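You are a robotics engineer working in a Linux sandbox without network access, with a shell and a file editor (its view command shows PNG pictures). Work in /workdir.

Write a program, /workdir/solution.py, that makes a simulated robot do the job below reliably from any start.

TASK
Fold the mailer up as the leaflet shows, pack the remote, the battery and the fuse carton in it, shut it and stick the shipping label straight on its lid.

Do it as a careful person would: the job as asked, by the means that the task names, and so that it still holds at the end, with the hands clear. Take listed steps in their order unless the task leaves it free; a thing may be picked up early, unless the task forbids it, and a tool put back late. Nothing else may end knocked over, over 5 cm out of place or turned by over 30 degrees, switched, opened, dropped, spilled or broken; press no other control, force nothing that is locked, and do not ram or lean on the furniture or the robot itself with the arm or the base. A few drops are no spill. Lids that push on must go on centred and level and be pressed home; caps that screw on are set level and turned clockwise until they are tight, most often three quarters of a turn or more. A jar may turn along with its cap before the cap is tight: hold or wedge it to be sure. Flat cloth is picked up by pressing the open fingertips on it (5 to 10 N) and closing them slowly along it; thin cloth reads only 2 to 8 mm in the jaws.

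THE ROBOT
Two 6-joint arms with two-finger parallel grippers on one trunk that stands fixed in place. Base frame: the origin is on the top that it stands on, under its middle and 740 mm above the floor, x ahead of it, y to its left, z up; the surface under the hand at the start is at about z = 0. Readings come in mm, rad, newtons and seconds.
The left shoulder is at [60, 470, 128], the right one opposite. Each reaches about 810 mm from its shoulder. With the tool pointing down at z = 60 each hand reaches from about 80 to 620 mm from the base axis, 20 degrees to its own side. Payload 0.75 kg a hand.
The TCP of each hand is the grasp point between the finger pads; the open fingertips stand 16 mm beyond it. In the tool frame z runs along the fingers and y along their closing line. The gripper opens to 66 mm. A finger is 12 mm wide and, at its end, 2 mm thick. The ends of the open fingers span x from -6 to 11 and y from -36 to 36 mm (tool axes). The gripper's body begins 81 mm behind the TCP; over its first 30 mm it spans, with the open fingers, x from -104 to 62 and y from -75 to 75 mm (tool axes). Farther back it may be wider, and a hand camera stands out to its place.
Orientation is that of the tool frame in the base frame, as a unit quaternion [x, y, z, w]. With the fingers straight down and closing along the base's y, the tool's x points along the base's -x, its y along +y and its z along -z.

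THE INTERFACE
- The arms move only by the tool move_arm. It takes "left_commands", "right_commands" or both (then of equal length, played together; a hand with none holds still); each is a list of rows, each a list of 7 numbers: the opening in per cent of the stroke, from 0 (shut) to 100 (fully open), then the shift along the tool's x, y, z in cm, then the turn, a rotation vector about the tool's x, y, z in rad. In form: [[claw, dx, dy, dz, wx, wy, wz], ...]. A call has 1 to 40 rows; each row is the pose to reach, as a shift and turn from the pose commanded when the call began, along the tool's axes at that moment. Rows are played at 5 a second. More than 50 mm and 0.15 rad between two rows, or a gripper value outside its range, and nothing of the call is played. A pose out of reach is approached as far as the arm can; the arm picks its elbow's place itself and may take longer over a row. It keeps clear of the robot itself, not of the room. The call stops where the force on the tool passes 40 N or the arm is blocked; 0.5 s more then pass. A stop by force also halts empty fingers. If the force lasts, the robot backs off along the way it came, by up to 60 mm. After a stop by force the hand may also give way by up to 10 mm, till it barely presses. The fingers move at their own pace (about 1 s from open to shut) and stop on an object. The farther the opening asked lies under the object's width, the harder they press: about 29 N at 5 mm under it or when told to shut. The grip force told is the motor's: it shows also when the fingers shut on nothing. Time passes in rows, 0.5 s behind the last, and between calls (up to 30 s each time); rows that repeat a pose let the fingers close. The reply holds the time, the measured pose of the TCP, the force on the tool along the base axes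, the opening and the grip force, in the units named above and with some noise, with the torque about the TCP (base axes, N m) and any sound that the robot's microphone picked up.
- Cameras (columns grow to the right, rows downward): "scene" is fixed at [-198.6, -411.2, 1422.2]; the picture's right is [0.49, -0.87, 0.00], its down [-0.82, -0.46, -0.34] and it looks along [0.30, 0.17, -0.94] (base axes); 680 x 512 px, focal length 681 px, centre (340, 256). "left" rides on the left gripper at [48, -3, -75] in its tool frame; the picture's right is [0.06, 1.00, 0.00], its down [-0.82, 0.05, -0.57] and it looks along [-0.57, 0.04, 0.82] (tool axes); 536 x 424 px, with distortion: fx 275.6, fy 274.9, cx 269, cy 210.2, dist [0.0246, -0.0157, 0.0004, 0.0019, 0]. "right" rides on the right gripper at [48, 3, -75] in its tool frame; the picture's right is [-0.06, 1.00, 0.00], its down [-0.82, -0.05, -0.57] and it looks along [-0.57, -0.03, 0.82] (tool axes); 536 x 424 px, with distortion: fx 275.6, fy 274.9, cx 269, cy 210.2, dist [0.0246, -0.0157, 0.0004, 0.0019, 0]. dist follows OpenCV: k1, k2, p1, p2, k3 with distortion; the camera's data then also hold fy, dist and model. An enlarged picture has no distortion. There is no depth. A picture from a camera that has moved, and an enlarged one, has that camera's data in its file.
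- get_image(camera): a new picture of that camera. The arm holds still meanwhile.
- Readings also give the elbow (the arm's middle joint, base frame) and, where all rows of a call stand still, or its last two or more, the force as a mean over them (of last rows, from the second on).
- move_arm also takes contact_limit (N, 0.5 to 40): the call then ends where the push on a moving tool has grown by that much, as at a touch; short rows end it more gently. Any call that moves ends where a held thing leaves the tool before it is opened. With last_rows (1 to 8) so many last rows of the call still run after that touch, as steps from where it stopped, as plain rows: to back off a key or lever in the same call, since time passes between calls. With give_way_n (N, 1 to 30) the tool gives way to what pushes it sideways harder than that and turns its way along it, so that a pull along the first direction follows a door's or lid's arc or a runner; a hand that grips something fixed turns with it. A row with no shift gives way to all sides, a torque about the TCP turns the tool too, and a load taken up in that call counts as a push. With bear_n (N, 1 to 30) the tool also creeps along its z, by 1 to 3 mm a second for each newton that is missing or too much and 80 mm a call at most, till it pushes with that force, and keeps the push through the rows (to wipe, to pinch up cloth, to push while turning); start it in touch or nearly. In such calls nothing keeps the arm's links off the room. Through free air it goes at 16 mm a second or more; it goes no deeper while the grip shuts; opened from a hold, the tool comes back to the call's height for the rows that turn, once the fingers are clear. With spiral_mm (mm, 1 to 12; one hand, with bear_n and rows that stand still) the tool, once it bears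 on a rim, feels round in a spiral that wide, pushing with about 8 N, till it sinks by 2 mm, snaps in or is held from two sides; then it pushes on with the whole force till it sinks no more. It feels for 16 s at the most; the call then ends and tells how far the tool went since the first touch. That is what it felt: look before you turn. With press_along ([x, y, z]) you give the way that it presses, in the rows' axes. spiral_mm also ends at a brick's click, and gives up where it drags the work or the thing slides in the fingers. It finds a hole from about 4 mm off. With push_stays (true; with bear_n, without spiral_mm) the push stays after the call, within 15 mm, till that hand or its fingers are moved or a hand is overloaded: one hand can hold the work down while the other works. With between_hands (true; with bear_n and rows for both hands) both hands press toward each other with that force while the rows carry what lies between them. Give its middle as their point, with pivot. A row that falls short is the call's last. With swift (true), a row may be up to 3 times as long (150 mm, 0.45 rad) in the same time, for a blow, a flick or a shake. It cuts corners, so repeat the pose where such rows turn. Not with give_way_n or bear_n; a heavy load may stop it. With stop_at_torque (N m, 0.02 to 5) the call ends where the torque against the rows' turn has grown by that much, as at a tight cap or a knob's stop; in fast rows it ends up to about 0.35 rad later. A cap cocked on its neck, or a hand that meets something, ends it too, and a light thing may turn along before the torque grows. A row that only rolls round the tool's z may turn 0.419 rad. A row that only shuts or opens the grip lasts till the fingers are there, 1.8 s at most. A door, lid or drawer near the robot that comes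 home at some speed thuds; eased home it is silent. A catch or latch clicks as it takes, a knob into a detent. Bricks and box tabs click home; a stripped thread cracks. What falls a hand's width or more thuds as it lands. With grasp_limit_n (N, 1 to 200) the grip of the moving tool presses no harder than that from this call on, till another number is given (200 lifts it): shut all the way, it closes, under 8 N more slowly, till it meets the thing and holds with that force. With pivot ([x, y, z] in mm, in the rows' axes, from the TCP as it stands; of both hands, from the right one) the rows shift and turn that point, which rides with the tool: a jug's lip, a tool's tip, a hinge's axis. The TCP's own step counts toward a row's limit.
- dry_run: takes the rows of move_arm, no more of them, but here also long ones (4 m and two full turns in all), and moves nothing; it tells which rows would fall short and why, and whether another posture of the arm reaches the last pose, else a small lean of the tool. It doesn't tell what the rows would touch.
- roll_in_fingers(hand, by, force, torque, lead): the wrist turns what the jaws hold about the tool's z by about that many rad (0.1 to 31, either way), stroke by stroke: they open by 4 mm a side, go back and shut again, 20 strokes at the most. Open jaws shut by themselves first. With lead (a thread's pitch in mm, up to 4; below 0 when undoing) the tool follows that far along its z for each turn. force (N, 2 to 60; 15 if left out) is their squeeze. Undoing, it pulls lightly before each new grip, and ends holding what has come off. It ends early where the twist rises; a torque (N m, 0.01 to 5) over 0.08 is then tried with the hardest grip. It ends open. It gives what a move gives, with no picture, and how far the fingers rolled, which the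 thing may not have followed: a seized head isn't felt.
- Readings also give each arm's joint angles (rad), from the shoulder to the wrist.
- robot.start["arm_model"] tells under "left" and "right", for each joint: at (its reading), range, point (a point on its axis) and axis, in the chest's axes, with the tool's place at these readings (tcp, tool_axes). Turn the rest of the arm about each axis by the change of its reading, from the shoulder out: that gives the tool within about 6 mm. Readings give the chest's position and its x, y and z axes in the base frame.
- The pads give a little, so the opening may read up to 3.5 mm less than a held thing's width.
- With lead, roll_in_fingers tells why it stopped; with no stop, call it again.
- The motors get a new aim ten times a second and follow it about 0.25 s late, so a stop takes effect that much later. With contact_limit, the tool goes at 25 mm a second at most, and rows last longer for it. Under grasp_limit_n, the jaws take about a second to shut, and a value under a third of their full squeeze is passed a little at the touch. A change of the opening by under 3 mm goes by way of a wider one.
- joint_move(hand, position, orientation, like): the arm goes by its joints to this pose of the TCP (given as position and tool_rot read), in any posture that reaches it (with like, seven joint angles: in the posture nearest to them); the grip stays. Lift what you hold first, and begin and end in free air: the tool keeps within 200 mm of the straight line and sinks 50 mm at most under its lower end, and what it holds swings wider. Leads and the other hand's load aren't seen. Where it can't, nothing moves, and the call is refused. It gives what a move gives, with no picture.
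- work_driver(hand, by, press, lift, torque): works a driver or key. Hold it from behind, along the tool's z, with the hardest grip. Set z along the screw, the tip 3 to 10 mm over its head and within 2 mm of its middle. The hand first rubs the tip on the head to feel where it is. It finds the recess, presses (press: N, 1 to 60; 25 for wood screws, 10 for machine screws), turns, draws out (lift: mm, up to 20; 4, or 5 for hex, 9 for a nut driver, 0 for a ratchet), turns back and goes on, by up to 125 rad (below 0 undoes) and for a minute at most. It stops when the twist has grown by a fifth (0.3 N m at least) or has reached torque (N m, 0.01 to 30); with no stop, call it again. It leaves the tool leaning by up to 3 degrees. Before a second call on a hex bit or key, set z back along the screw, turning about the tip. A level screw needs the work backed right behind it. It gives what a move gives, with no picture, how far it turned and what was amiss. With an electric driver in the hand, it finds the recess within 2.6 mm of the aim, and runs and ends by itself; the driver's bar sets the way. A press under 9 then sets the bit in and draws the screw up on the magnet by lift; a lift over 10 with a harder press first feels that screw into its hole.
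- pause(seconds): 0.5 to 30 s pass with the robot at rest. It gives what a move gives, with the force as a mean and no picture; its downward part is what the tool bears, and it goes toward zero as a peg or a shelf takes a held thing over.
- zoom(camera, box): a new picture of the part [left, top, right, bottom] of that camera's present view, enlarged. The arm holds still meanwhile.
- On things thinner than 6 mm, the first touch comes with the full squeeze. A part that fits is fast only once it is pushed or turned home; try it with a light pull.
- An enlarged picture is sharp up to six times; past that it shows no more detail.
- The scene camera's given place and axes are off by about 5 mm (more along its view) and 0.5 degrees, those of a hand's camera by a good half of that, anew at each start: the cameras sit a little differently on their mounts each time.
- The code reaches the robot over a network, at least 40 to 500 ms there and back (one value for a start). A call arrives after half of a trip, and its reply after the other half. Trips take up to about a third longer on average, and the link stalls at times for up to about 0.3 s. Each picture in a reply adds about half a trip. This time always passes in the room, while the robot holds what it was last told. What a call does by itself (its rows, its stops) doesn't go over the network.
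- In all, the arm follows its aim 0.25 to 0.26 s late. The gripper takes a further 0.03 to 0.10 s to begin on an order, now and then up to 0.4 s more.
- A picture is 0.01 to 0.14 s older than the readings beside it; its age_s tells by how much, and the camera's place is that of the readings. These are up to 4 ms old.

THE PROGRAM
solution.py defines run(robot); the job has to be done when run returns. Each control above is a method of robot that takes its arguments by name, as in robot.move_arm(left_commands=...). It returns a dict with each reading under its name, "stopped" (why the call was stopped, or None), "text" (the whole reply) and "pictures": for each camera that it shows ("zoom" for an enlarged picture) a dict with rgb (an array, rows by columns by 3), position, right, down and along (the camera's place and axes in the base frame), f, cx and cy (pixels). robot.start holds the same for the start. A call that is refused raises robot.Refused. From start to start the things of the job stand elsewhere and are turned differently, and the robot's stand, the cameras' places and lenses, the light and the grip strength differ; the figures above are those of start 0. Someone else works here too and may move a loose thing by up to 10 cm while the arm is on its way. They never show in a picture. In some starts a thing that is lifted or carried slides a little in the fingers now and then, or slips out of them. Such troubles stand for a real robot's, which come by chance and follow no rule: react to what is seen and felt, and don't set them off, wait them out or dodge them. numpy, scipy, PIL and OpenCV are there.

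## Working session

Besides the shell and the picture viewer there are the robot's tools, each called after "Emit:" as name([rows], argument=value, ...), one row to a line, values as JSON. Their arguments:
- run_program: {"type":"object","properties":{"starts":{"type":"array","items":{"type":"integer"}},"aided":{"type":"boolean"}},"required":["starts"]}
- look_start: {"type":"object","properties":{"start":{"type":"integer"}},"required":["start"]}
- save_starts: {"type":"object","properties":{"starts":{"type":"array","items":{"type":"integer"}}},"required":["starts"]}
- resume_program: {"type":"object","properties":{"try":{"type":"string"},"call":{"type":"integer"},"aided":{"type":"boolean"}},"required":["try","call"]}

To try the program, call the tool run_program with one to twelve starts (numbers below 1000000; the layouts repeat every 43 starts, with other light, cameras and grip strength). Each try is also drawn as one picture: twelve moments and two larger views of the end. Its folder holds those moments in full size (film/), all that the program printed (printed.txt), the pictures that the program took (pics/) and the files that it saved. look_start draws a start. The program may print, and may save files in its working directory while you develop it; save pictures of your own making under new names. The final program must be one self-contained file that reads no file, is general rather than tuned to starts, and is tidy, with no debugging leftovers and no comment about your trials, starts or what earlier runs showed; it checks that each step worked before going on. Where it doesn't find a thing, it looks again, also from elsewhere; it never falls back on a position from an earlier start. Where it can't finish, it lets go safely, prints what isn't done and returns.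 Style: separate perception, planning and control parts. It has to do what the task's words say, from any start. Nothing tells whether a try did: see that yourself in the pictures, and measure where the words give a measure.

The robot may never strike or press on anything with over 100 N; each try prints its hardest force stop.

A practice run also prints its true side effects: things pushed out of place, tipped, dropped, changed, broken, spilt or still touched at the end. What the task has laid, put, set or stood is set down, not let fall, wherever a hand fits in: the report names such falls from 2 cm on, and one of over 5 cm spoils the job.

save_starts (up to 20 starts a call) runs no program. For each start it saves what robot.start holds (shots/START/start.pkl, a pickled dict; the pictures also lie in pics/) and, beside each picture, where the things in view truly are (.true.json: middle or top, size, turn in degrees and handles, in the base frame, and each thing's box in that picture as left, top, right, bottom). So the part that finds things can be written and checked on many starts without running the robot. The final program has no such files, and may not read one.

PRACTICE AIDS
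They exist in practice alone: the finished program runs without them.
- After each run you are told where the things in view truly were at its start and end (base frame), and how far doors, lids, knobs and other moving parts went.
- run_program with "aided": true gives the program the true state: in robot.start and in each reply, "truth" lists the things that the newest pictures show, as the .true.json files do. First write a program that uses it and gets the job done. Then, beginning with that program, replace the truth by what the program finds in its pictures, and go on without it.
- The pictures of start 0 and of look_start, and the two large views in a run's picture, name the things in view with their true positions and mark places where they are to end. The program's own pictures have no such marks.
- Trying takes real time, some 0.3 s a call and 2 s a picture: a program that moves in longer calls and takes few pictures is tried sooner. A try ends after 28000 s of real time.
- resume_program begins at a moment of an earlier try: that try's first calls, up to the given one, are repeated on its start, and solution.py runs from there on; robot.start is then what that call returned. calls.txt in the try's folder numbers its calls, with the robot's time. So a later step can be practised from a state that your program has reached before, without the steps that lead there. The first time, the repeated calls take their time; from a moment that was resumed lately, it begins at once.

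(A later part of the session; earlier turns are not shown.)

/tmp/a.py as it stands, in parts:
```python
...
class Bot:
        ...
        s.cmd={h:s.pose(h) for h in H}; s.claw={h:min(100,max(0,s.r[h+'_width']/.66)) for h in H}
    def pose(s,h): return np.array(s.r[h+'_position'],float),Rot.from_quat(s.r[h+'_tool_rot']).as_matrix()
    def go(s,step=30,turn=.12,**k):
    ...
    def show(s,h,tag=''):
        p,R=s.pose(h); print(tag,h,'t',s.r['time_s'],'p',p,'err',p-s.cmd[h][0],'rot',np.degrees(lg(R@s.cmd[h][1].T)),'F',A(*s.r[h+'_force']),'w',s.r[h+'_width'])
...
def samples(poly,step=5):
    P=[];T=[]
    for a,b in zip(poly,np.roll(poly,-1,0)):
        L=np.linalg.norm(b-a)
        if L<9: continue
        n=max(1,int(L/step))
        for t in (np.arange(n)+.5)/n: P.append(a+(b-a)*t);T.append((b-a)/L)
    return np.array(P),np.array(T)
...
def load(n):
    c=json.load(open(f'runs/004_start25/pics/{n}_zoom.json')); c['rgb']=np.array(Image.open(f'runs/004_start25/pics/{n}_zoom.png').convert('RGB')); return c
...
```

```bash
cd /workdir; mkdir -p src; cat > src/10_geometry.py <<'E'
"""Folds a roll-end mailer, packs it, shuts it and labels it, with two arms."""
import cv2
import numpy as np
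from scipy.ndimage import map_coordinates
from scipy.optimize import least_squares
from scipy.spatial.transform import Rotation

# ======================================================================
# Geometry: rotations, the arms and the die line of the mailer
# ======================================================================
HANDS = ('left', 'right')
OTHER = {'left': 'right', 'right': 'left'}
DEG = np.pi / 180


def vec(*values):
    return np.array(values, float)


UP = vec(0, 0, 1)


def unit(v):
    v = np.asarray(v, float)
    return v / np.linalg.norm(v)


def wrap(angle):
    return (angle + np.pi) % (2 * np.pi) - np.pi


def rot(v):
    return cv2.Rodrigues(np.array(v, float))[0]


def rot_vector(R):
    return Rotation.from_matrix(R).as_rotvec()


def rot_x(a):
    c, s = np.cos(a), np.sin(a)
    return np.array([[1, 0, 0], [0, c, -s], [0, s, c]])


def rot_y(a):
    c, s = np.cos(a), np.sin(a)
    return np.array([[c, 0, s], [0, 1, 0], [-s, 0, c]])


def rot_z(a):
    c, s = np.cos(a), np.sin(a)
    return np.array([[c, -s, 0], [s, c, 0], [0, 0, 1]])


class Frame:
    """A place (mm) and three axes."""

    def __init__(self, p=(0, 0, 0), R=np.eye(3)):
        self.p, self.R = np.array(p, float), R

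    def __matmul__(self, other):
        return Frame(self.p + self.R @ other.p, self.R @ other.R)

    def __call__(self, points):
        return np.asarray(points, float) @ self.R.T + self.p

    def local(self, points):
        return (np.asarray(points, float) - self.p) @ self.R

    def inverse(self):
        return Frame(-self.p @ self.R, self.R.T)

    def shifted(self, by):
        return Frame(self.p + by, self.R)

    def toward(self, other, share):
        turn = rot_vector(self.R.T @ other.R)
        return Frame(self.p + (other.p - self.p) * share, self.R @ rot(turn * share))

    @property
    def yaw(self):
        return np.arctan2(self.R[1, 0], self.R[0, 0])


def on_table(x, y, yaw, z=0):
    return Frame((x, y, z), rot_z(yaw))


# ---- The arms. A hand's frame has the tool's axes and lies between the ends of the fingers.
SHOULDER = {'left': vec(60, 470, 128), 'right': vec(60, -470, 128)}
JOINT_SIGNS = {'left': vec(-1, 1, 1, -1, 1, -1), 'right': np.ones(6)}
UPPER_ARM, CRANK, FOREARM, WRIST_TO_TCP = 305.9, 0.1959, 300.0, 199.7
TIP = vec(3, 0, 16)
STROKE = 66.0


def forward(hand, q):
    """The TCP's frame for six joint angles."""
    waist = rot_z(q[0])
    forearm = waist @ rot_y(q[1] + q[2])
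    wrist = SHOULDER[hand] + waist @ rot_y(q[1] + CRANK)[:, 2] * UPPER_ARM + forearm[:, 2] * FOREARM
    R = forearm @ rot_z(q[3]) @ rot_y(q[4]) @ rot_z(q[5])
    return Frame(wrist + R[:, 2] * WRIST_TO_TCP, R)


def inverse(hand, tcp):
    """The joint angles, elbow up, for a frame of the TCP."""
    wrist = tcp.p - tcp.R[:, 2] * WRIST_TO_TCP - SHOULDER[hand]
    waist, out = np.arctan2(wrist[1], wrist[0]), np.hypot(wrist[0], wrist[1])
    bend = np.arccos(np.clip((wrist @ wrist - UPPER_ARM ** 2 - FOREARM ** 2) / (2 * UPPER_ARM * FOREARM), -1, 1))
    lean = np.arctan2(out, wrist[2]) - np.arctan2(FOREARM * np.sin(bend), UPPER_ARM + FOREARM * np.cos(bend))
    M = (rot_z(waist) @ rot_y(lean + bend)).T @ tcp.R
    return vec(waist, lean - CRANK, bend + CRANK, np.arctan2(M[1, 2], M[0, 2]),
               np.arccos(np.clip(M[2, 2], -1, 1)), np.arctan2(M[2, 1], -M[2, 0]))


# ---- The mailer. Its frame lies on the table under the floor's middle: u to its right, v toward the lid.
CARD = 3.0


def both_halves(half):
    return half + [(-u, v) for u, v in reversed(half) if u]


def die_line():
    """Each panel as (parent, point on its crease, the crease's axis, outline), all as it lies flat."""
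    notch = [(0, -119), (5.5, -120.5), (9.5, -124.5), (11, -130)]
    panels = {
        'floor': (None, (0, 0), (1, 0), both_halves([(98.3, -59), (98.3, 59)])),
        'front': ('floor', (0, -59), (-1, 0), both_halves(notch + [(95, -130), (95, -59)])),
        'back': ('floor', (0, 59), (1, 0), both_halves([(95, 59), (95, 130)])),
        'lid': ('back', (0, 130), (1, 0), both_halves([(87.2, 130), (87.2, 244.5)])),
        'tuck': ('lid', (0, 244.5), (1, 0),
                 both_halves([(82.2, 244.5), (82.3, 286), (81, 294.8), (76.2, 302.4), (69, 307.5), (60, 309.3)])),
    }
    ear = [(95, 62.6), (145.8, 62.6), (149.6, 66.5), (149.6, 112), (124.8, 125.7), (95, 127.6)]
    wing = [(87.2, 133), (97, 134.3), (107, 138.2), (117.3, 144.7), (128.4, 154.7), (138.7, 166.8),
            (148.7, 181.4), (148.7, 216), (87.2, 238.2)]
    for s in (1, -1):
        for name, parent, u, outline in (
                ('outer', 'floor', 98.3, [(98.3, -60.3), (169.4, -60.3), (169.4, 60.3), (98.3, 60.3)]),
                ('rim', ('outer', s), 169.4, [(169.4, -55.9), (176.2, -55.9), (176.2, 55.9), (169.4, 55.9)]),
                ('inner', ('rim', s), 176.2, [(176.2, -55.9), (244.8, -53), (244.8, 53), (176.2, 55.9)]),
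                ('back ear', 'back', 95, ear),
                ('front ear', 'front', 95, [(a, -b) for a, b in reversed(ear)]),
                ('wing', 'lid', 87.2, wing)):
            panels[name, s] = (parent, (s * u, 0), (0, -s), [(s * a, b) for a, b in outline[::s]])
    return panels


PANELS = die_line()
BLANK = np.array(both_halves([
    (0, -119), (5.5, -120.5), (9.5, -124.5), (11, -130), (95, -130), (95, -127.6), (124.8, -125.7), (149.6, -112),
    (149.6, -66.5), (145.8, -62.6), (145.8, -60.3), (169.4, -60.3), (170, -55.9), (244.8, -53), (244.8, -42.8),
    (247.9, -40.4), (247.9, -21.8), (244.8, -19.3), (244.8, 19.3), (247.9, 21.8), (247.9, 40.4), (244.8, 42.8),
    (244.8, 53), (170, 55.9), (169.4, 60.3), (145.8, 60.3), (145.8, 62.6), (149.6, 66.5), (149.6, 112),
    (124.8, 125.7), (95, 127.6), (97, 134.3), (107, 138.2), (117.3, 144.7), (128.4, 154.7), (138.7, 166.8),
    (148.7, 181.4), (148.7, 216), (87.2, 238.2), (87.2, 244.5), (82.2, 244.5), (82.3, 286), (81, 294.8),
    (76.2, 302.4), (69, 307.5), (60, 309.3)]))


def panel_frames(angles):
    """What carries each panel from where it lies flat to where the creases' angles (degrees) put it."""
    frames = {None: Frame()}
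    for name, (parent, point, axis, _) in PANELS.items():
        R, p = rot(vec(*axis, 0) * angles.get(name, 0) * DEG), vec(*point, CARD / 2)
        frames[name] = frames[parent] @ Frame(p - R @ p, R)
    return frames


E
cat > src/20_perception.py <<'E'
# ======================================================================
# Perception
# ======================================================================
class View:
    """A picture with its lens and the frame (right, down, along) that it was taken from."""

    def __init__(self, picture, frame=None):
        self.rgb = picture['rgb']
        self.focal = vec(picture['f'], picture.get('fy', picture['f']))
        self.centre = vec(picture['cx'], picture['cy']) - 0.5
        self.dist = picture.get('dist')
        U, _, V = np.linalg.svd(np.c_[picture['right'], picture['down'], picture['along']])
        self.frame = frame or Frame(picture['position'], U @ V)
        self.smooth = cv2.GaussianBlur(self.rgb.astype('f4'), (0, 0), 0.7)
        red, green, blue = np.moveaxis(self.smooth, -1, 0)
        self.redness = red - green
        self.hue = self.redness / (red + green + 10)
        self.warmth = (green - blue) / (green + blue + 10)

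    def project(self, points, frame=None):
        X = (frame or self.frame).local(points)
        depth = np.maximum(X[..., 2], 1)
        x, y = X[..., 0] / depth, X[..., 1] / depth
        if self.dist is not None:
            k1, k2, p1, p2, _ = self.dist
            r = np.minimum(x * x + y * y, 2)
            gain, near = 1 + k1 * r + k2 * r * r, r < 2
            x, y = (x * gain + near * (2 * p1 * x * y + p2 * (r + 2 * x * x)),
                    y * gain + near * (p1 * (r + 2 * y * y) + 2 * p2 * x * y))
        return np.stack([x, y], -1) * self.focal + self.centre

    def card(self):
        return (self.hue > 0.05) & (self.warmth > 0.08) & (self.warmth < 0.4)

    def table(self):
        return self.hue < -0.06

    def from_above(self, image, grid):
        """The image's values at a grid of places; zero where these are out of view."""
        at = self.project(grid).astype('f4')
        return cv2.remap(image.astype('f4'), at[..., 0], at[..., 1], cv2.INTER_LINEAR)


def sample(image, at):
    return map_coordinates(image, [at[..., 1], at[..., 0]], order=1, cval=np.nan)


def along_edges(outline, step, shortest=9):
    """Points spread along a closed outline, and the outline's direction at each."""
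    points, directions = [], []
    for a, b in zip(outline, np.roll(outline, -1, 0)):
        length = np.linalg.norm(b - a)
        if length >= shortest:
            count = max(1, int(length / step))
            points += [a + (b - a) * (i + 0.5) / count for i in range(count)]
            directions += [(b - a) / length] * count
    return np.array(points), np.array(directions)


def edge_normals(view, points, directions, outward, frame=None):
    """Where edge points show in the picture, and the edge's outward normal there."""
    at = view.project(points, frame)
    t = view.project(points + directions, frame) - at
    normal = np.c_[t[:, 1], -t[:, 0]] / np.maximum(np.linalg.norm(t, axis=1), 1e-9)[:, None]
    return at, normal * np.sign(((view.project(points + outward, frame) - at) * normal).sum(1))[:, None]


def peaks(strength, offsets):
    """Each row's highest value and its place, found between the samples."""
    i = np.clip(strength.argmax(1), 1, len(offsets) - 2)
    a, b, c = (strength[np.arange(len(i)), i + k] for k in (-1, 0, 1))
    fine = np.clip((c - a) / np.maximum(2 * (2 * b - a - c), 1e-6), -0.5, 0.5)
    return b, offsets[i] + fine * (offsets[1] - offsets[0])


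def table_grid(step, z):
    x, y = np.meshgrid(np.arange(-250, 900, step), np.arange(-750, 750, step))
    return np.stack([x, y, np.full(x.shape, z)], -1).astype(float)


def search_blank(view):
    """The flat mailer's rough frame, and the share of it that shows as card."""
    step, half = 8, 42
    grid = table_grid(step, CARD)
    score = view.from_above(view.card().astype('f4') - view.table(), grid)
    best = (-np.inf,)
    for yaw in np.arange(0, 360, 4) * DEG:
        shape = np.zeros((2 * half + 1, 2 * half + 1), 'f4')
        cv2.fillPoly(shape, [np.round((BLANK @ rot_z(yaw)[:2, :2].T / step + half) * 16).astype('i4')], 1, shift=4)
        pattern = 2 * shape - cv2.dilate(shape, np.ones((7, 7)))
        match = cv2.filter2D(score, -1, pattern / np.abs(pattern).sum(), borderType=cv2.BORDER_CONSTANT)
        row, column = np.unravel_index(match.argmax(), match.shape)
        best = max(best, (match.max(), *grid[row, column, :2], yaw))
    return on_table(*best[1:]), best[0]


def blank_edges(view, mailer, reach, frame=None):
    """Points of the flat mailer's outline, where its edge shows near each, and the edge's normal."""
    flat, ahead = along_edges(BLANK, 5)
    points = mailer(np.c_[flat, np.zeros(len(flat))])
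    directions = np.c_[ahead, np.zeros(len(flat))] @ mailer.R.T
    outward = np.cross(directions, UP)
    points[:, 2] = CARD * ((((frame or view.frame).p - points) * outward).sum(1) < 0)
    at, normal = edge_normals(view, points, directions, outward, frame)
    offsets = np.arange(-reach - 3, reach + 3.1, 0.5)
    line = at[:, None] + offsets[None, :, None] * normal[:, None]
    redness, hue = sample(view.redness, line), sample(view.hue, line)
    drop = np.where((hue[:, :-12] > 0.04) & (hue[:, 12:] < -0.04), redness[:, 5:-7] - redness[:, 7:-5], 0)
    strength, offset = peaks(np.nan_to_num(drop), offsets[6:-6])
    found = strength > 2
    return points[found], (at + offset[:, None] * normal)[found], normal[found]


def fit_blank(view, mailer, reaches):
    """Moves the flat mailer's frame till its outline lies on the picture's edges."""
    for reach in reaches:
        points, seen, normal = blank_edges(view, mailer, reach)
        flat = mailer.local(points)

        def misfit(x):
            return ((view.project(on_table(x[0], x[1], x[2] / 200)(flat)) - seen) * normal).sum(1)

        if len(points) < 20:
            return None
        x = least_squares(misfit, vec(*mailer.p[:2], mailer.yaw * 200), loss='cauchy', f_scale=reach / 5).x
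        mailer = on_table(x[0], x[1], x[2] / 200)
    return mailer


def locate_camera(view, mailer, reaches=(40, 25, 15, 8, 4, 3)):
    """The camera's true frame, from the flat mailer's outline, and the weights of that frame's errors."""
    frame = view.frame
    for reach in reaches:
        points, seen, normal = blank_edges(view, mailer, reach, frame)
        if len(points) < 60:
            return None

        def moved(x):
            return Frame(frame.p + x[:3], rot(x[3:] / 300) @ frame.R)

        def misfit(x):
            return np.r_[((view.project(points, moved(x)) - seen) * normal).sum(1), x * 0.02]

        fit = least_squares(misfit, np.zeros(6), loss='cauchy', f_scale=max(reach / 6, 0.6), max_nfev=12)
        frame = moved(fit.x)
    if np.median(np.abs(fit.fun)) > 0.6:
        return None
    spread = np.linalg.inv(fit.jac.T @ fit.jac) + np.eye(6) * 0.3 ** 2
    return frame, np.linalg.cholesky(np.linalg.inv(spread)).T


def finger_outline(opening):
    """The edges of both fingers that the hand's camera sees against the ground, in the hand's frame."""
    points, directions, outward = [], [], []
    for s in (1, -1):
        for start, ahead, out, steps in (((-5, 0, 0), (1, 0, 0), (0, -1, 1), np.arange(2, 8.1, 0.5)),
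                                         ((-5, 0, 0), (-0.36, 0.114, -1), (-1, -1, 0), np.arange(2, 25, 2)),
                                         ((5, 1.5, 0), (0.27, 0.45, -1), (1, 0, 0), np.arange(2, 25, 2))):
            mirror = vec(1, s, 1)
            points += [(vec(*start) + (0, opening / 2, 0) + vec(*ahead) * k) * mirror for k in steps]
            directions += [vec(*ahead) * mirror] * len(steps)
            outward += [vec(*out) * mirror] * len(steps)
    return np.array(points), np.array(directions), np.array(outward)


def fit_mount(views, mount, opening):
    """The camera's frame in its hand's frame, from where the dark fingers show."""
    brightest = np.log(np.max([view.smooth[..., :2].sum(-1) for view in views], 0) + 30)
    points, directions, outward = finger_outline(opening)
    for reach in (28, 14, 6, 3):
        at, normal = edge_normals(views[0], points, directions, outward, mount)
        offsets = np.arange(-reach - 1, reach + 1.1, 0.5)
        level = sample(brightest if reach > 6 else np.exp(brightest), at[:, None] + offsets[None, :, None] * normal[:, None])
        _, offset = peaks(np.nan_to_num(level[:, 4:] - level[:, :-4]), offsets[2:-2])

        def misfit(x):
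            return ((views[0].project(points, mount.shifted(x)) - at) * normal).sum(1) - offset

        mount = mount.shifted(least_squares(misfit, np.zeros(3), loss='soft_l1', f_scale=reach / 6).x)
    return mount


class ArmModel:
    """Where a hand truly is for the angles that its motors read."""
    SPREAD = vec(15, 15, 15, 50, 40, 50, 6, 6, 6, 5, 5, 3, 5, 5, 5, 5)

    def __init__(self, hand, errors=np.zeros(16)):
        self.hand, self.errors = hand, errors
        tilt = rot(vec(*errors[9:11], 0) / 1000)
        self.stand = Frame(errors[6:9] + SHOULDER[hand] - tilt @ SHOULDER[hand], tilt)
        self.camera_turn = Frame(R=rot(errors[13:16] / 1000))

    def offsets(self, q):
        out = UPPER_ARM * np.sin(q[1] + CRANK) + FOREARM * np.sin(q[1] + q[2])
        sag = vec(0, self.errors[11] * (out - 400) / 100, 0, 0, self.errors[12] * np.sin(q[1] + q[2] + q[4]), 0)
        return (self.errors[:6] + sag) / 1000

    def frame(self, q):
        return self.stand @ forward(self.hand, q + self.offsets(q)) @ Frame(TIP)

    def angles(self, frame):
        q = inverse(self.hand, self.stand.inverse() @ frame @ Frame(-TIP))
        return q - self.offsets(q - self.offsets(q))


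def fit_arms(sightings, mounts):
    """Both arms' errors, and the shift of the mailer, that explain where the cameras were found to be."""
    def unpack(x):
        return {'left': ArmModel('left', x[:16]), 'right': ArmModel('right', x[16:32])}, on_table(x[32], x[33], x[34] / 1000)

    def misfit(x):
        models, shift = unpack(x)
        rows = [x / np.r_[ArmModel.SPREAD, ArmModel.SPREAD, 20, 20, 20]]
        for hand, q, found, weights in sightings:
            expected, found = models[hand].frame(q) @ models[hand].camera_turn @ mounts[hand], shift @ found
            rows.append(weights @ np.r_[expected.p - found.p, 300 * cv2.Rodrigues(expected.R @ found.R.T)[0].ravel()])
        return np.concatenate(rows)

    fit = least_squares(misfit, np.zeros(35), max_nfev=8, x_scale=100)
    fit = least_squares(misfit, fit.x, loss='soft_l1', f_scale=3, max_nfev=4)
    return (*unpack(fit.x), np.sqrt(np.mean(fit.fun ** 2)))


E
cat src/10_geometry.py src/20_perception.py > /tmp/a.py; cat >> /tmp/a.py <<'E'
import pickle,json,time
np.set_printoptions(precision=1,suppress=True,linewidth=200)
def read(r,h): return Frame(r[h+'_position'],Rotation.from_quat(r[h+'_tool_rot']).as_matrix())
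E=[];MM={h:[] for h in HANDS}
for s in range(46):
    d=pickle.load(open(f'shots/{s}/start.pkl','rb')); t=time.time()
    v=View(d['pictures']['scene']); m,sc=search_blank(v); m=fit_blank(v,m,(8,4,3))
    T=[t for t in json.load(open(f'shots/{s}/pics/000_scene.true.json'))['things'] if t['name']=='mailer'][0]
    E.append(np.r_[m.p[:2]-T['centre'][:2],wrap(m.yaw-T['yaw']*DEG)/DEG,sc*10,time.time()-t])
    for h in HANDS:
        v=View(d['pictures'][h]); m0=(read(d,h)@Frame(TIP)).inverse()@v.frame
        MM[h].append(np.r_[fit_mount([v],m0,66).p-m0.p,m0.p,rot_vector(m0.R)*1000])
print(np.min(E,0),np.max(E,0),np.std(E,0))
for h in HANDS: print(np.median(MM[h],0),np.std(MM[h],0))
for s in (22,34,42):
    log,pics=pickle.load(open(f'runs/006_start{s}/id.pkl','rb')); t=time.time()
    d=pickle.load(open(f'shots/{s}/start.pkl','rb')); v=View(d['pictures']['scene']); m,sc=search_blank(v); m=fit_blank(v,m,(8,4,3))
    S=[];mounts={}
    for hh in HANDS:
        vs=[(View(c),log[i][1]) for h,i,c,_ in pics if h==hh]
        m0=(read(vs[0][1],hh)@Frame(TIP)).inverse()@vs[0][0].frame
        mounts[hh]=fit_mount([v for v,r in vs],m0,66); print(mounts[hh].p-m0.p)
        for v,r in vs:
            l=locate_camera(v,m)
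            if l: S.append((hh,inverse(hh,v.frame@m0.inverse()@Frame(-TIP)),*l))
    mod,sh,e=fit_arms(S,mounts); m=sh@m
    print(s,len(S),e,m.p,m.yaw/DEG,[t for t in log[0][1]['truth'] if t['name']=='mailer'][0]['centre'],time.time()-t)
    for h in HANDS: print(mod[h].errors)
    print(np.std([(mod[h].frame(q).p-(sh@f@mounts[h].inverse()).p) for h,q,f,w in S],0))
E
python3 /tmp/a.py
```

```text
[-15.3 -16.7  -0.9   6.5   0.2] [21.8 28.2  0.9  9.2  0.4] [9.  7.5 0.4 0.7 0. ]
[   0.1   -0.1    1.6   44.6   -2.8  -92.3 -490.4 -461.9 1459.5] [2.6 1.9 2.9 0.4 0.4 0.2 1.1 1.3 1.2]
[  -0.1   -0.3   -0.    44.8    2.8  -91.  -468.9 -498.  1574.6] [3.2 2.1 3.2 1.5 1.4 0.4 1.6 1.2 1.1]
[ 2.7  2.8 -1.9]
[-0.9  0.9 -4.8]
22 18 0.6719466358506923 [288.1  46.7   0. ] -89.53736668964676 [288.0, 51.0, 2.0] 2.515314817428589
[ 14.2  -3.4  -2.9 -68.8 -10.2  23.9   0.9   0.4  -0.3  -6.2   6.5  -0.3   1.8   1.5   3.5   1. ]
[ -1.8   2.    3.8 -25.8  32.3 -27.6  -0.3  -0.3  -1.9   0.   -5.6   0.2  -0.   -1.7  -4.7  -0.1]
[0.4 0.4 0.3]
[-1.1 -0.5  0.7]
[ 1.7  1.7 -1. ]
34 18 0.8181284921564698 [290.6  26.1   0. ] -97.60495895643584 [291.0, 26.0, 2.0] 2.2004151344299316
[ -0.5  -4.7  -7.3   2.6   7.6 -67.4  -1.1  -0.7  -2.1  -3.    9.3   0.6   1.5  -1.   -4.1  -0.5]
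[ -4.1  -3.5   4.6  17.3  -8.4 -12.6   0.2   0.4  -1.1  -2.5  -3.8   2.2   1.4  -0.7  -6.3   0.2]
[0.8 0.3 0.3]
[ 0.1 -1.9  4.2]
[-6.5 -4.   1.3]
42 18 0.6023582084918963 [242.9 -20.3   0. ] -77.52689579688428 [243.0, -22.0, 2.0] 2.4871761798858643
[-0.9 -5.9  2.9 12.1 -4.7 47.8 -2.2  0.1 -1.9 -2.5  5.   0.7  0.5  1.2  0.4  0.8]
[-11.4   5.6 -17.   34.4  26.1 -10.9   1.2  -0.3  -1.2   2.1   4.7  -1.5  -2.4   1.1  -0.6  -1. ]
[0.4 0.4 0.4]
```

```bash
cd /workdir; cat > src/40_control.py <<'E'
# ======================================================================
# Control
# ======================================================================
class Way:
    """A point on a hand's way: its frame, the opening in mm, and the force in N to push with."""

    def __init__(self, frame=None, opening=None, push=None):
        self.frame, self.opening, self.push = frame, opening, push

    def after(self, last):
        return Way(self.frame or last.frame, last.opening if self.opening is None else self.opening,
                   np.zeros(3) if self.push is None else np.array(self.push, float))


class Arm:
    """Turns true hand frames into commands, allowing for the joints' errors, friction and give."""
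    PLAY = vec(2.5, 13, 7.5, 2.5, 3, 3) / 1000
    STIFFNESS = vec(150, 500, 400, 30, 80, 20) * 1000

    def __init__(self, hand, reply):
        self.hand, self.model, self.mount = hand, ArmModel(hand), None
        self.read(reply)
        self.sent = self.tcp
        self.aim = Way(self.frame, min(self.width, STROKE), np.zeros(3))
        self.wanted, self.lean, self.bias = self.q, np.zeros(6), np.zeros(6)

    def read(self, reply):
        self.tcp = Frame(reply[self.hand + '_position'], Rotation.from_quat(reply[self.hand + '_tool_rot']).as_matrix())
        self.q = inverse(self.hand, self.tcp)
        self.width, self.force = reply[self.hand + '_width'], vec(*reply[self.hand + '_force'])

    @property
    def frame(self):
        return self.model.frame(self.q)

    def command(self, way):
        q = self.model.angles(way.frame)
        self.lean = np.clip(self.lean + (q - self.wanted) / 0.002, -1, 1)
        self.wanted = q
        give = np.zeros(6)
        if way.push.any():
            here = forward(self.hand, q)(TIP)
            levers = np.array([forward(self.hand, q + d)(TIP) - here for d in np.eye(6) * 1e-4]) / 1e-4
            give = levers @ way.push / self.STIFFNESS
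        return forward(self.hand, q + self.lean * self.PLAY + give - self.bias)

    def rows(self, ways):
        origin, rows = self.sent.inverse(), []
        for way in ways:
            self.sent, self.aim = self.command(way), way
            step = origin @ self.sent
            rows.append([float(x) for x in (np.clip(way.opening / STROKE, 0, 1) * 100, *step.p / 10, *rot_vector(step.R))])
        return rows


class Rig:
    """Both arms and the cameras."""

    def __init__(self, robot):
        self.robot, self.reply, self.heard = robot, robot.start, []
        self.arms = {hand: Arm(hand, robot.start) for hand in HANDS}

    def __getitem__(self, hand):
        return self.arms[hand]

    def take(self, reply):
        self.reply = reply
        for arm in self.arms.values():
            arm.read(reply)

    def move(self, ways, speed=160, turn=0.55, learn=0.0):
        """Takes the hands through their ways together, at mm and rad a second. False if a force stopped them."""
        ways = {hand: w if isinstance(w, list) else [w] for hand, w in ways.items()}
        last, steps = {hand: self[hand].aim for hand in ways}, {hand: [] for hand in ways}
        for i in range(max(map(len, ways.values()))):
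            goal = {hand: w[i].after(last[hand]) if i < len(w) else last[hand] for hand, w in ways.items()}
            gaps = [last[hand].frame.inverse() @ goal[hand].frame for hand in ways]
            seconds = max(max(np.linalg.norm(g.p) / speed, np.linalg.norm(rot_vector(g.R)) / turn) for g in gaps)
            count = max(1, int(np.ceil(seconds * 5 - 0.02)))
            for hand in ways:
                a, b = last[hand], goal[hand]
                steps[hand] += [Way(a.frame.toward(b.frame, k), b.opening, a.push + (b.push - a.push) * k)
                                for k in np.arange(1, count + 1) / count]
            last = goal
        for first in range(0, max(map(len, steps.values())), 40):
            self.take(self.robot.move_arm(**{hand + '_commands': self[hand].rows(steps[hand][first:first + 40])
                                             for hand in ways}))
            if self.reply['stopped']:
                for hand in ways:
                    arm = self[hand]
                    arm.sent, arm.wanted, arm.aim = arm.tcp, arm.q, Way(arm.frame, arm.aim.opening, np.zeros(3))
                return False
        for hand in ways:
            if not self[hand].aim.push.any():
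                self[hand].bias += learn * (self[hand].q - self[hand].wanted)
        return True

    def look(self, hand):
        """A view from a hand's camera, with the frame that it truly has."""
        arm = self[hand]
        view = View(self.robot.get_image(camera=hand)['pictures'][hand])
        view.q = inverse(hand, view.frame @ arm.told_mount.inverse() @ Frame(-TIP))
        view.frame = arm.model.frame(view.q) @ arm.model.camera_turn @ arm.mount
        return view

    def zoom(self, points):
        """An enlarged scene view that holds these points."""
        at = self.scene.project(points)
        height, width = self.scene.rgb.shape[:2]
        low, high = np.maximum(at.min(0), 0), np.minimum(at.max(0), (width, height))
        return View(self.robot.zoom(camera='scene', box=[int(x) for x in (*low, *high)])['pictures']['zoom'], self.scene.frame)


E
cat > exp/dev.py <<'E'
import pickle, os, time, json
np.set_printoptions(precision=1,suppress=True,linewidth=200)
def axes(z,y=None,x=None):
    z=unit(z)
    if y is not None:
        x=unit(np.cross(y,z)); return np.c_[x,np.cross(z,x),z]
    y=unit(np.cross(z,x)); return np.c_[np.cross(y,z),y,z]
class Spy:
    def __init__(s,robot): s._r=robot; s.start=robot.start; s.Refused=robot.Refused; s.truth=robot.start.get('truth',[]); s.log=[]; s.n=0; s.rig=None
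    def __getattr__(s,n):
        def f(**k):
            r=getattr(s._r,n)(**k); s.n+=1; s.truth=r.get('truth',s.truth)
            if n in('move_arm','pause'):
                extra=[l for l in r['text'].split('\n') if not l.startswith(('left_','right_','chest','time_s','left joints','right joints','stops so far'))]
                if extra: print('   >>',s.n,extra)
                if s.rig: s.log.append((s.n,{a:b for a,b in r.items() if a not in('pictures','text')},{h:(inverse(h,s.rig[h].sent),s.rig[h].wanted.copy(),s.rig[h].lean.copy(),s.rig[h].bias.copy(),s.rig[h].aim.push,h+'_commands' in k) for h in HANDS}))
            return r
        return f
def tr(rig):
    o=''
    for t in sorted(rig.robot.truth,key=lambda t:t['name']):
        if t['name']=='mailer': o=f"M{[int(x) for x in t['centre']]} {t['yaw']:.0f} t{t['tilt']}"+o
        if 'now' in t and abs(t['now'])>.9: o+=' '+''.join(w[0] for w in t['name'].split()[1:])+f"={t['now']:.0f}"
    return o
def show(rig,M,tag,*hands):
    o=f'#{rig.robot.n} {tag}:'
    for h in hands:
        a=rig[h]; o+=f' {h[0]}{M.local(a.frame.p)} e{M.R.T@(a.frame.p-a.aim.frame.p)} F{(M.R.T@a.force).round().astype(int)} w{a.width:.0f}'
    print(o.replace('  ',' '),'|',tr(rig))
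def snap(rig,M,c=(0,60,40),r=230):
    return rig.zoom(M(vec(*c)+np.array([[r,0,0],[-r,0,0],[0,r,0],[0,-r,0],[0,0,r/2]])))
def save(rig,name,**k):
    os.makedirs('/workdir/state',exist_ok=True)
    d=dict(rig.__dict__); d.pop('robot'); d['reply']={a:b for a,b in d['reply'].items() if a!='pictures'}
    pickle.dump((d,rig.robot.n,k),open(f'/workdir/state/{name}.pkl','wb')); print('SAVED',name,'at call',rig.robot.n)
def load(robot,name):
    d,n,k=pickle.load(open(f'/workdir/state/{name}.pkl','rb')); robot.n=n
    rig=Rig.__new__(Rig); rig.__dict__.update(d); rig.robot=robot; robot.rig=rig; return rig,k
def run(robot):
    import sys,types
    mod=types.ModuleType('sol'); sys.modules['sol']=mod
    for n,c in list(globals().items()):
        if isinstance(c,type) and c.__module__==Spy.__module__ and c is not Spy: c.__module__='sol'; setattr(mod,n,c)
    spy=Spy(robot); t=time.time()
    try: main(spy)
    finally:
        pickle.dump(spy.log,open('log.pkl','wb')); print('real',round(time.time()-t),'s'); print(' '*1900)
E
cat > exp/e3.py <<'E'
def main(robot):
    rig=Rig(robot); robot.rig=rig; rig.scene=View(robot.start['pictures']['scene'])
    for h in HANDS: rig[h].mount=rig[h].told_mount=(rig[h].tcp@Frame(TIP)).inverse()@View(robot.start['pictures'][h]).frame
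    M=fit_blank(rig.scene,search_blank(rig.scene)[0],(8,4,3))
    views={h:[] for h in HANDS}
    for (u,v,z,lu,lv,a) in [(190,40,170,.0,0,0),(150,-30,100,.4,.5,.6),(130,40,90,.05,.1,.1),(160,130,120,.3,-.55,-.6),(190,20,100,.6,-.1,0)]:
        rig.move({h:Way(M@Frame((s*u,v,z),axes((-s*lu,lv,-1),x=(s*np.cos(a),-np.sin(a),0))),66) for h,s in(('left',-1),('right',1))},learn=.4)
        show(rig,M,'cal',*HANDS)
        for h in HANDS: views[h].append(rig.look(h))
    S=[]
    for h in HANDS:
        rig[h].mount=fit_mount(views[h],rig[h].mount,66)
        for v in views[h]:
            l=locate_camera(v,M)
            if l: S.append((h,v.q,*l))
    mod,sh,e=fit_arms(S,{h:rig[h].mount for h in HANDS}); M=sh@M
    for h in HANDS: rig[h].model=mod[h]; rig[h].aim.frame=mod[h].frame(rig[h].wanted); print(mod[h].errors)
    print(len(S),e,M.p,M.yaw/DEG)
    rig.move({h:Way(M@Frame((s*120,0,100),axes((-s*.4,0,-1),x=(s,0,0))),66) for h,s in(('left',-1),('right',1))},learn=.4)
    snap(rig,M)
    save(rig,'cal22',M=M)
E
cat > mk.sh <<'E'
#!/bin/bash
cd /workdir; if [ -z "$1" ]; then cat src/*.py > solution.py; else cat src/*.py exp/dev.py "$@" > solution.py; fi; python3 -m py_compile solution.py; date
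E
chmod +x mk.sh; ./mk.sh exp/e3.py
```

```text
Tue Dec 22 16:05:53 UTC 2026
```

Emit:
run_program(starts=[22], aided=true)

```text
start 22: the program ran to its end; ended at 16 s after 17 calls; force stops 0; side effects: none; picture: runs/007_start22/film.png
truly, at the start (base frame, mm): mailer middle [288.0, 51.0, 2.0], turned -89.0 degrees; remote middle [536.0, 276.0, 8.0], turned 75.0 degrees; mailer inside top [292.0, 51.0, 3.0], turned -89.0 degrees; battery middle [314.0, 396.0, 8.0], turned -126.0 degrees; fuse carton middle [160.0, 280.0, 8.0], turned -49.0 degrees; shipping label middle [275.0, -359.0, 75.0], turned -71.0 degrees; mailer right back ear middle [384.0, -69.0, 2.0], turned to 0.0 degrees (shut 90.0, open 0.0); mailer right outer wall middle [291.0, -83.0, 2.0], turned to -0.0 degrees (shut 90.0, open 0.0); mailer right wall top middle [292.0, -122.0, 2.0], turned to 0.0 degrees (shut 90.0, open 0.0); mailer back wall middle [383.0, 53.0, 2.0], turned to -0.0 degrees (shut 90.0, open 0.0); mailer right inner wall middle [293.0, -160.0, 2.0], turned to 0.0 degrees (shut 90.0, open 0.0); mailer right lid wing middle [478.0, -59.0, 2.0], turned to 0.0 degrees (shut 90.0, open 0.0); mailer right front ear middle [198.0, -72.0, 2.0], turned to -0.0 degrees (shut 90.0, open 0.0); mailer lid middle [476.0, 55.0, 2.0], turned to -0.0 degrees (shut 90.0, open 0.0); mailer front wall middle [194.0, 49.0, 2.0], turned to 0.0 degrees (shut 90.0, open 0.0); mailer left inner wall middle [284.0, 262.0, 2.0], turned to 0.0 degrees (shut 90.0, open 0.0)
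truly, at the end (base frame, mm): mailer middle [288.0, 51.0, 2.0], turned -89.0 degrees; remote middle [536.0, 276.0, 8.0], turned 75.0 degrees; mailer inside top [292.0, 51.0, 3.0], turned -89.0 degrees; battery middle [314.0, 396.0, 8.0], turned -126.0 degrees; fuse carton middle [160.0, 280.0, 8.0], turned -49.0 degrees; shipping label middle [275.0, -359.0, 75.0], turned -71.0 degrees; mailer left outer wall middle [286.0, 185.0, 2.0], turned to -0.0 degrees (shut 90.0, open 0.0); mailer right outer wall middle [291.0, -83.0, 2.0], turned to -0.0 degrees (shut 90.0, open 0.0); mailer left wall top middle [285.0, 224.0, 2.0], turned to 0.0 degrees (shut 90.0, open 0.0); mailer right wall top middle [292.0, -122.0, 2.0], turned to 0.0 degrees (shut 90.0, open 0.0); mailer left inner wall middle [284.0, 262.0, 2.0], turned to 0.0 degrees (shut 90.0, open 0.0); mailer right inner wall middle [293.0, -160.0, 2.0], turned to 0.0 degrees (shut 90.0, open 0.0); mailer left back ear middle [379.0, 174.0, 2.0], turned to 0.0 degrees (shut 90.0, open 0.0); mailer left front ear middle [193.0, 170.0, 2.0], turned to -0.0 degrees (shut 90.0, open 0.0); mailer right front ear middle [198.0, -72.0, 2.0], turned to -0.0 degrees (shut 90.0, open 0.0); mailer right back ear middle [384.0, -69.0, 2.0], turned to 0.0 degrees (shut 90.0, open 0.0)
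truly, parts that move: mailer right back ear turns from 90 (shut) to 0 (open) degrees: 0 at the start, 0 to 0 on the way, 0 at the end; mailer right outer wall turns from 90 (shut) to 0 (open) degrees: -0 at the start, -0 to -0 on the way, -0 at the end; mailer right wall top turns from 90 (shut) to 0 (open) degrees: 0 at the start, 0 to 0 on the way, 0 at the end; mailer back wall turns from 90 (shut) to 0 (open) degrees: -0 at the start, -0 to -0 on the way, -0 at the end; mailer right inner wall turns from 90 (shut) to 0 (open) degrees: 0 at the start, 0 to 0 on the way, 0 at the end; mailer right lid wing turns from 90 (shut) to 0 (open) degrees: 0 at the start, 0 to 0 on the way, 0 at the end; mailer right front ear turns from 90 (shut) to 0 (open) degrees: -0 at the start, -0 to -0 on the way, -0 at the end; mailer lid turns from 90 (shut) to 0 (open) degrees: -0 at the start, -0 to -0 on the way, -0 at the end
5 0] w66 | M[288, 51, 2] -89 t0
#10 cal: l[-159.4 128.9 118.3] e[ 0.6 -1.1 -1.7] F[-4 -8 -2] w66 r[160.2 129.1 119.1] e[ 0.2 -0.9 -0.9] F[ 7 -10 -3] w66 | M[288, 51, 2] -89 t0
#13 cal: l[-188.5  22.2 101.3] e[1.5 2.2 1.3] F[2 5 0] w66 r[187.8 20.4 101.1] e[-2.2 0.4 1.1] F[-4 5 -1] w66 | M[288, 51, 2] -89 t0
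[ 11.6  -3.3  -4.4 -71.5 -11.2  22.6   0.5   0.5  -1.1  -2.7   3.7  -0.6   2.    3.8   2.2   0.5]
[ -1.6   2.4   3.3 -25.9  34.3 -26.6   0.2  -0.1  -0.4  -2.6  -5.7   1.1   0.4  -0.   -7.    0. ]
10 0.6816923176126158 [287.1  43.9   0. ] -89.56236611765144
SAVED cal22 at call 17
real 51 s
```

```bash
cd /workdir; cat > tools/last.sh <<'E'
#!/bin/bash
cd /workdir; N=$(ls runs | tail -1 | cut -c1-3); for R in runs/${N}_*; do echo "== $R"; grep -v '^ *$' $R/printed.txt | cut -c1-${1:-260}; done; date
E
chmod +x tools/last.sh; tools/last.sh
```

```text
== runs/007_start22
#1 cal: l[-189.4  38.8 170. ] e[ 0.6 -1.2 0. ] F[0 1 4] w66 r[189.8 40.8 166.2] e[-0.2 0.8 -3.8] F[-7 6 2] w66 | M[288, 51, 2] -89 t0
#4 cal: l[-151.4 -28.9  98.2] e[-1.4 1.1 -1.8] F[6 2 0] w66 r[152.7 -28.5 100.1] e[2.7 1.5 0.1] F[-7 4 0] w66 | M[288, 51, 2] -89 t0
#7 cal: l[-130.5  39.4  88.9] e[-0.5 -0.6 -1.1] F[-4 -4 -2] w66 r[130.7 39.1 90.8] e[ 0.7 -0.9 0.8] F[ 7 -5 0] w66 | M[288, 51, 2] -89 t0
#10 cal: l[-159.4 128.9 118.3] e[ 0.6 -1.1 -1.7] F[-4 -8 -2] w66 r[160.2 129.1 119.1] e[ 0.2 -0.9 -0.9] F[ 7 -10 -3] w66 | M[288, 51, 2] -89 t0
#13 cal: l[-188.5  22.2 101.3] e[1.5 2.2 1.3] F[2 5 0] w66 r[187.8 20.4 101.1] e[-2.2 0.4 1.1] F[-4 5 -1] w66 | M[288, 51, 2] -89 t0
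[ 11.6  -3.3  -4.4 -71.5 -11.2  22.6   0.5   0.5  -1.1  -2.7   3.7  -0.6   2.    3.8   2.2   0.5]
[ -1.6   2.4   3.3 -25.9  34.3 -26.6   0.2  -0.1  -0.4  -2.6  -5.7   1.1   0.4  -0.   -7.    0. ]
10 0.6816923176126158 [287.1  43.9   0. ] -89.56236611765144
SAVED cal22 at call 17
real 51 s
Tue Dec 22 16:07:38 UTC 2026
```

```bash
cd /workdir; cat >> exp/dev.py <<'E'
def fing(M,p,n,tilt,opening,flip=1):
    """lower (outer) finger's tip at p; hand leans toward n by tilt deg; closing line in the vertical plane of n"""
    n=unit(vec(*n[:2],0)); z=-n*np.sin(tilt*DEG)-UP*np.cos(tilt*DEG); lo=n*np.cos(tilt*DEG)-UP*np.sin(tilt*DEG)
    return M@Frame(vec(*p)-lo*(opening/2+1),axes(z,y=lo*flip))
E
cat > exp/e4.py <<'E'
def main(robot):
    rig,k=load(robot,'cal22'); M=k['M']; L,R='left','right'
    hold=lambda z:M@Frame((-50,0,z),axes((.4,0,-1),x=(0,-1,0)))
    n=(1,0); F=lambda u,z,v=-90,t=45,o=66:fing(M,(u,v,z),n,t,o,-1)
    rig.move({L:Way(hold(20),0),R:Way(F(162,20),66)},learn=.4); show(rig,M,'over',L,R)
    for z in (6,4,2):
        rig.move({L:Way(hold(z),0),R:Way(F(162,z-2),66)}); show(rig,M,'down',L,R)
    rig.move({L:Way(hold(3),0,(0,0,-12)),R:Way(F(162,0.7),66,(0,0,-3))}); show(rig,M,'press',L,R)
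    rig.look(R)
    for u in (152,148,144,136):
        rig.move({R:Way(F(u,0.7),66,(0,0,-3))},speed=25); show(rig,M,'slide',R)
    rig.look(R)
    arc=lambda a,r=38:F(95+r*np.cos(a*DEG)+2.5*np.sin(a*DEG),1.5+r*np.sin(a*DEG)-2.5*np.cos(a*DEG))
    for top in (30,60,90,120):
        rig.move({R:[Way(arc(a)) for a in range(15,top+1,15)]},speed=60); show(rig,M,f'at {top}',R)
        rig.move({R:[Way(arc(a)) for a in range(top-15,0,-15)]+[Way(F(150,3))]},speed=90); show(rig,M,f'back',R)
        if top<120: rig.move({R:Way(F(136,2))})
    rig.take(robot.pause(seconds=5)); show(rig,M,'wait')
    snap(rig,M)
    save(rig,'e4',M=M)
E
./mk.sh exp/e4.py
```

```text
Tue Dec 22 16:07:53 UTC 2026
```

Emit:
resume_program(try="007_start22", call=17, aided=true)

```text
start 22: the program ran to its end; ended at 49 s after 24 calls; force stops 0; side effects: return mailer is still touched; picture: runs/008_start22/film.png
truly, at the start (base frame, mm): mailer middle [288.0, 51.0, 2.0], turned -89.0 degrees; remote middle [536.0, 276.0, 8.0], turned 75.0 degrees; mailer inside top [292.0, 51.0, 3.0], turned -89.0 degrees; battery middle [314.0, 396.0, 8.0], turned -126.0 degrees; fuse carton middle [160.0, 280.0, 8.0], turned -49.0 degrees; shipping label middle [275.0, -359.0, 75.0], turned -71.0 degrees; mailer right back ear middle [384.0, -69.0, 2.0], turned to 0.0 degrees (shut 90.0, open 0.0); mailer right outer wall middle [291.0, -83.0, 2.0], turned to -0.0 degrees (shut 90.0, open 0.0); mailer right wall top middle [292.0, -122.0, 2.0], turned to 0.0 degrees (shut 90.0, open 0.0); mailer back wall middle [383.0, 53.0, 2.0], turned to -0.0 degrees (shut 90.0, open 0.0); mailer right inner wall middle [293.0, -160.0, 2.0], turned to 0.0 degrees (shut 90.0, open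 0.0); mailer right lid wing middle [478.0, -59.0, 2.0], turned to 0.0 degrees (shut 90.0, open 0.0); mailer right front ear middle [198.0, -72.0, 2.0], turned to -0.0 degrees (shut 90.0, open 0.0); mailer lid middle [476.0, 55.0, 2.0], turned to -0.0 degrees (shut 90.0, open 0.0); mailer front wall middle [194.0, 49.0, 2.0], turned to 0.0 degrees (shut 90.0, open 0.0); mailer left inner wall middle [284.0, 262.0, 2.0], turned to 0.0 degrees (shut 90.0, open 0.0)
truly, at the end (base frame, mm): mailer middle [290.0, 60.0, 2.0], turned -92.0 degrees; remote middle [536.0, 276.0, 8.0], turned 75.0 degrees; mailer inside top [294.0, 60.0, 3.0], turned -92.0 degrees; battery middle [314.0, 396.0, 8.0], turned -126.0 degrees; fuse carton middle [160.0, 280.0, 8.0], turned -49.0 degrees; shipping label middle [275.0, -359.0, 75.0], turned -71.0 degrees; mailer right front ear middle [193.0, -59.0, 2.0], turned to 0.0 degrees (shut 90.0, open 0.0); mailer left outer wall middle [294.0, 194.0, 2.0], turned to 0.0 degrees (shut 90.0, open 0.0); mailer right outer wall middle [286.0, -74.0, 2.0], turned to 0.0 degrees (shut 90.0, open 0.0); mailer right wall top middle [285.0, -113.0, 2.0], turned to -0.0 degrees (shut 90.0, open 0.0); mailer right inner wall middle [283.0, -151.0, 2.0], turned to -0.0 degrees (shut 90.0, open 0.0); mailer back wall middle [384.0, 57.0, 2.0], turned to 0.0 degrees (shut 90.0, open 0.0); mailer front wall middle [195.0, 63.0, 2.0], turned to 0.1 degrees (shut 90.0, open 0.0); mailer left back ear middle [386.0, 178.0, 2.0], turned to 0.0 degrees (shut 90.0, open 0.0); mailer left front ear middle [200.0, 184.0, 2.0], turned to 0.0 degrees (shut 90.0, open 0.0); mailer left wall top middle [295.0, 233.0, 2.0], turned to -0.0 degrees (shut 90.0,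 open 0.0)
truly, parts that move: mailer right back ear turns from 90 (shut) to 0 (open) degrees: 0 at the start, 0 to 0 on the way, 0 at the end; mailer right outer wall turns from 90 (shut) to 0 (open) degrees: -0 at the start, -0 to -0 on the way, 0 at the end; mailer right wall top turns from 90 (shut) to 0 (open) degrees: 0 at the start, 0 to 0 on the way, -0 at the end; mailer back wall turns from 90 (shut) to 0 (open) degrees: -0 at the start, -0 to -0 on the way, 0 at the end; mailer right inner wall turns from 90 (shut) to 0 (open) degrees: 0 at the start, 0 to 0 on the way, -0 at the end; mailer right lid wing turns from 90 (shut) to 0 (open) degrees: 0 at the start, 0 to 0 on the way, 0 at the end; mailer right front ear turns from 90 (shut) to 0 (open) degrees: -0 at the start, -0 to 9.1 on the way, 0 at the end; mailer lid turns from 90 (shut) to 0 (open) degrees: -0 at the start, -0 to -0 on the way, -0 at the end
1, 60, 2] -92 t0
#32 at 60: r[ 92.8 -90.6 54.2] e[ 0.6 -0.6 -3. ] F[ 1 0 -4] w66 | M[290, 60, 2] -92 t0
#33 back: r[124.4 -91.3 25.5] e[-1.5 -1.3 -1.5] F[-6 3 -2] w66 | M[290, 60, 2] -92 t0
#35 at 90: r[ 73.8 -91.2 63.6] e[ 0.3 -1.2 0.1] F[ 5 -2 1] w66 | M[290, 60, 2] -92 t0
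#36 back: r[125.6 -91.4 27.9] e[-0.4 -1.4 0.9] F[-5 3 -3] w66 | M[290, 60, 2] -92 t0
#38 at 120: r[ 54.7 -91.5 59.5] e[ 0.6 -1.5 -0.2] F[ 5 -2 2] w66 | M[290, 60, 2] -92 t0
#39 back: r[124.2 -90.4 25.5] e[-1.8 -0.4 -1.5] F[-6 2 -2] w66 | M[290, 60, 2] -92 t0
#40 wait: | M[290, 60, 2] -92 t0
SAVED e4 at call 41
real 130 s
```

```bash
cd /workdir; tools/last.sh
```

```text
== runs/008_start22
#18 over: l[-51.3  0.1 20. ] e[-1.3 0.1 -0. ] F[-5 -4 1] w0 r[138.5 -89.  44.5] e[0.6 1. 0.5] F[-5 5 -2] w66 | M[288, 51, 2] -89 t0
#19 down: l[-48.2 -0.3  6.9] e[ 1.8 -0.3 0.9] F[0 0 2] w0 r[137.1 -89.9 29.5] e[-0.9 0.1 1.4] F[-1 1 4] w66 | M[288, 51, 2] -89 t0
#20 down: l[-48.8 -0.2  4. ] e[ 1.2 -0.2 0. ] F[0 0 2] w0 r[136.9 -89.8 27. ] e[-1.1 0.2 1. ] F[-1 0 2] w66 | M[288, 51, 2] -89 t0
#21 down: l[-48.6 -0.1  2.2] e[ 1.4 -0.1 0.2] F[-1 0 4] w0 r[136.4 -89.4 25.8] e[-1.5 0.6 1.7] F[-2 2 3] w66 | M[289, 51, 2] -89 t0
#22 press: l[-48.7 -0.1  2. ] e[ 1.3 -0.1 -1. ] F[6 4 6] w0 r[137.7 -89.9 25.5] e[-0.3 0.1 0.7] F[1 2 4] w66 | M[288, 51, 2] -89 t0
#24 slide: r[129.2 -87.5 25.5] e[1.3 2.5 0.8] F[11 -4 8] w66 | M[288, 51, 2] -89 t0
#25 slide: r[125.8 -87.7 25.6] e[1.9 2.3 0.9] F[10 -3 8] w66 | M[288, 51, 2] -89 t0
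#26 slide: r[122.3 -87.6 25.7] e[2.3 2.4 0.9] F[18 -4 12] w66 | M[288, 51, 2] -89 t0
#27 slide: r[116.7 -87.5 25.6] e[4.7 2.5 0.9] F[23 -5 16] w66 | M[291, 55, 2] -90 t0
#29 at 30: r[110.5 -91.7 34. ] e[ 5.4 -1.7 -8.4] F[ 8 -2 -2] w66 | M[290, 58, 2] -92 t0 rfe=9
#30 back: r[125.4 -90.2 26.2] e[-0.6 -0.2 -0.8] F[-5 2 -3] w66 | M[291, 60, 2] -92 t0
#32 at 60: r[ 92.8 -90.6 54.2] e[ 0.6 -0.6 -3. ] F[ 1 0 -4] w66 | M[290, 60, 2] -92 t0
#33 back: r[124.4 -91.3 25.5] e[-1.5 -1.3 -1.5] F[-6 3 -2] w66 | M[290, 60, 2] -92 t0
#35 at 90: r[ 73.8 -91.2 63.6] e[ 0.3 -1.2 0.1] F[ 5 -2 1] w66 | M[290, 60, 2] -92 t0
#36 back: r[125.6 -91.4 27.9] e[-0.4 -1.4 0.9] F[-5 3 -3] w66 | M[290, 60, 2] -92 t0
#38 at 120: r[ 54.7 -91.5 59.5] e[ 0.6 -1.5 -0.2] F[ 5 -2 2] w66 | M[290, 60, 2] -92 t0
#39 back: r[124.2 -90.4 25.5] e[-1.8 -0.4 -1.5] F[-6 2 -2] w66 | M[290, 60, 2] -92 t0
#40 wait: | M[290, 60, 2] -92 t0
SAVED e4 at call 41
real 130 s
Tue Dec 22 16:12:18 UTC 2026
```

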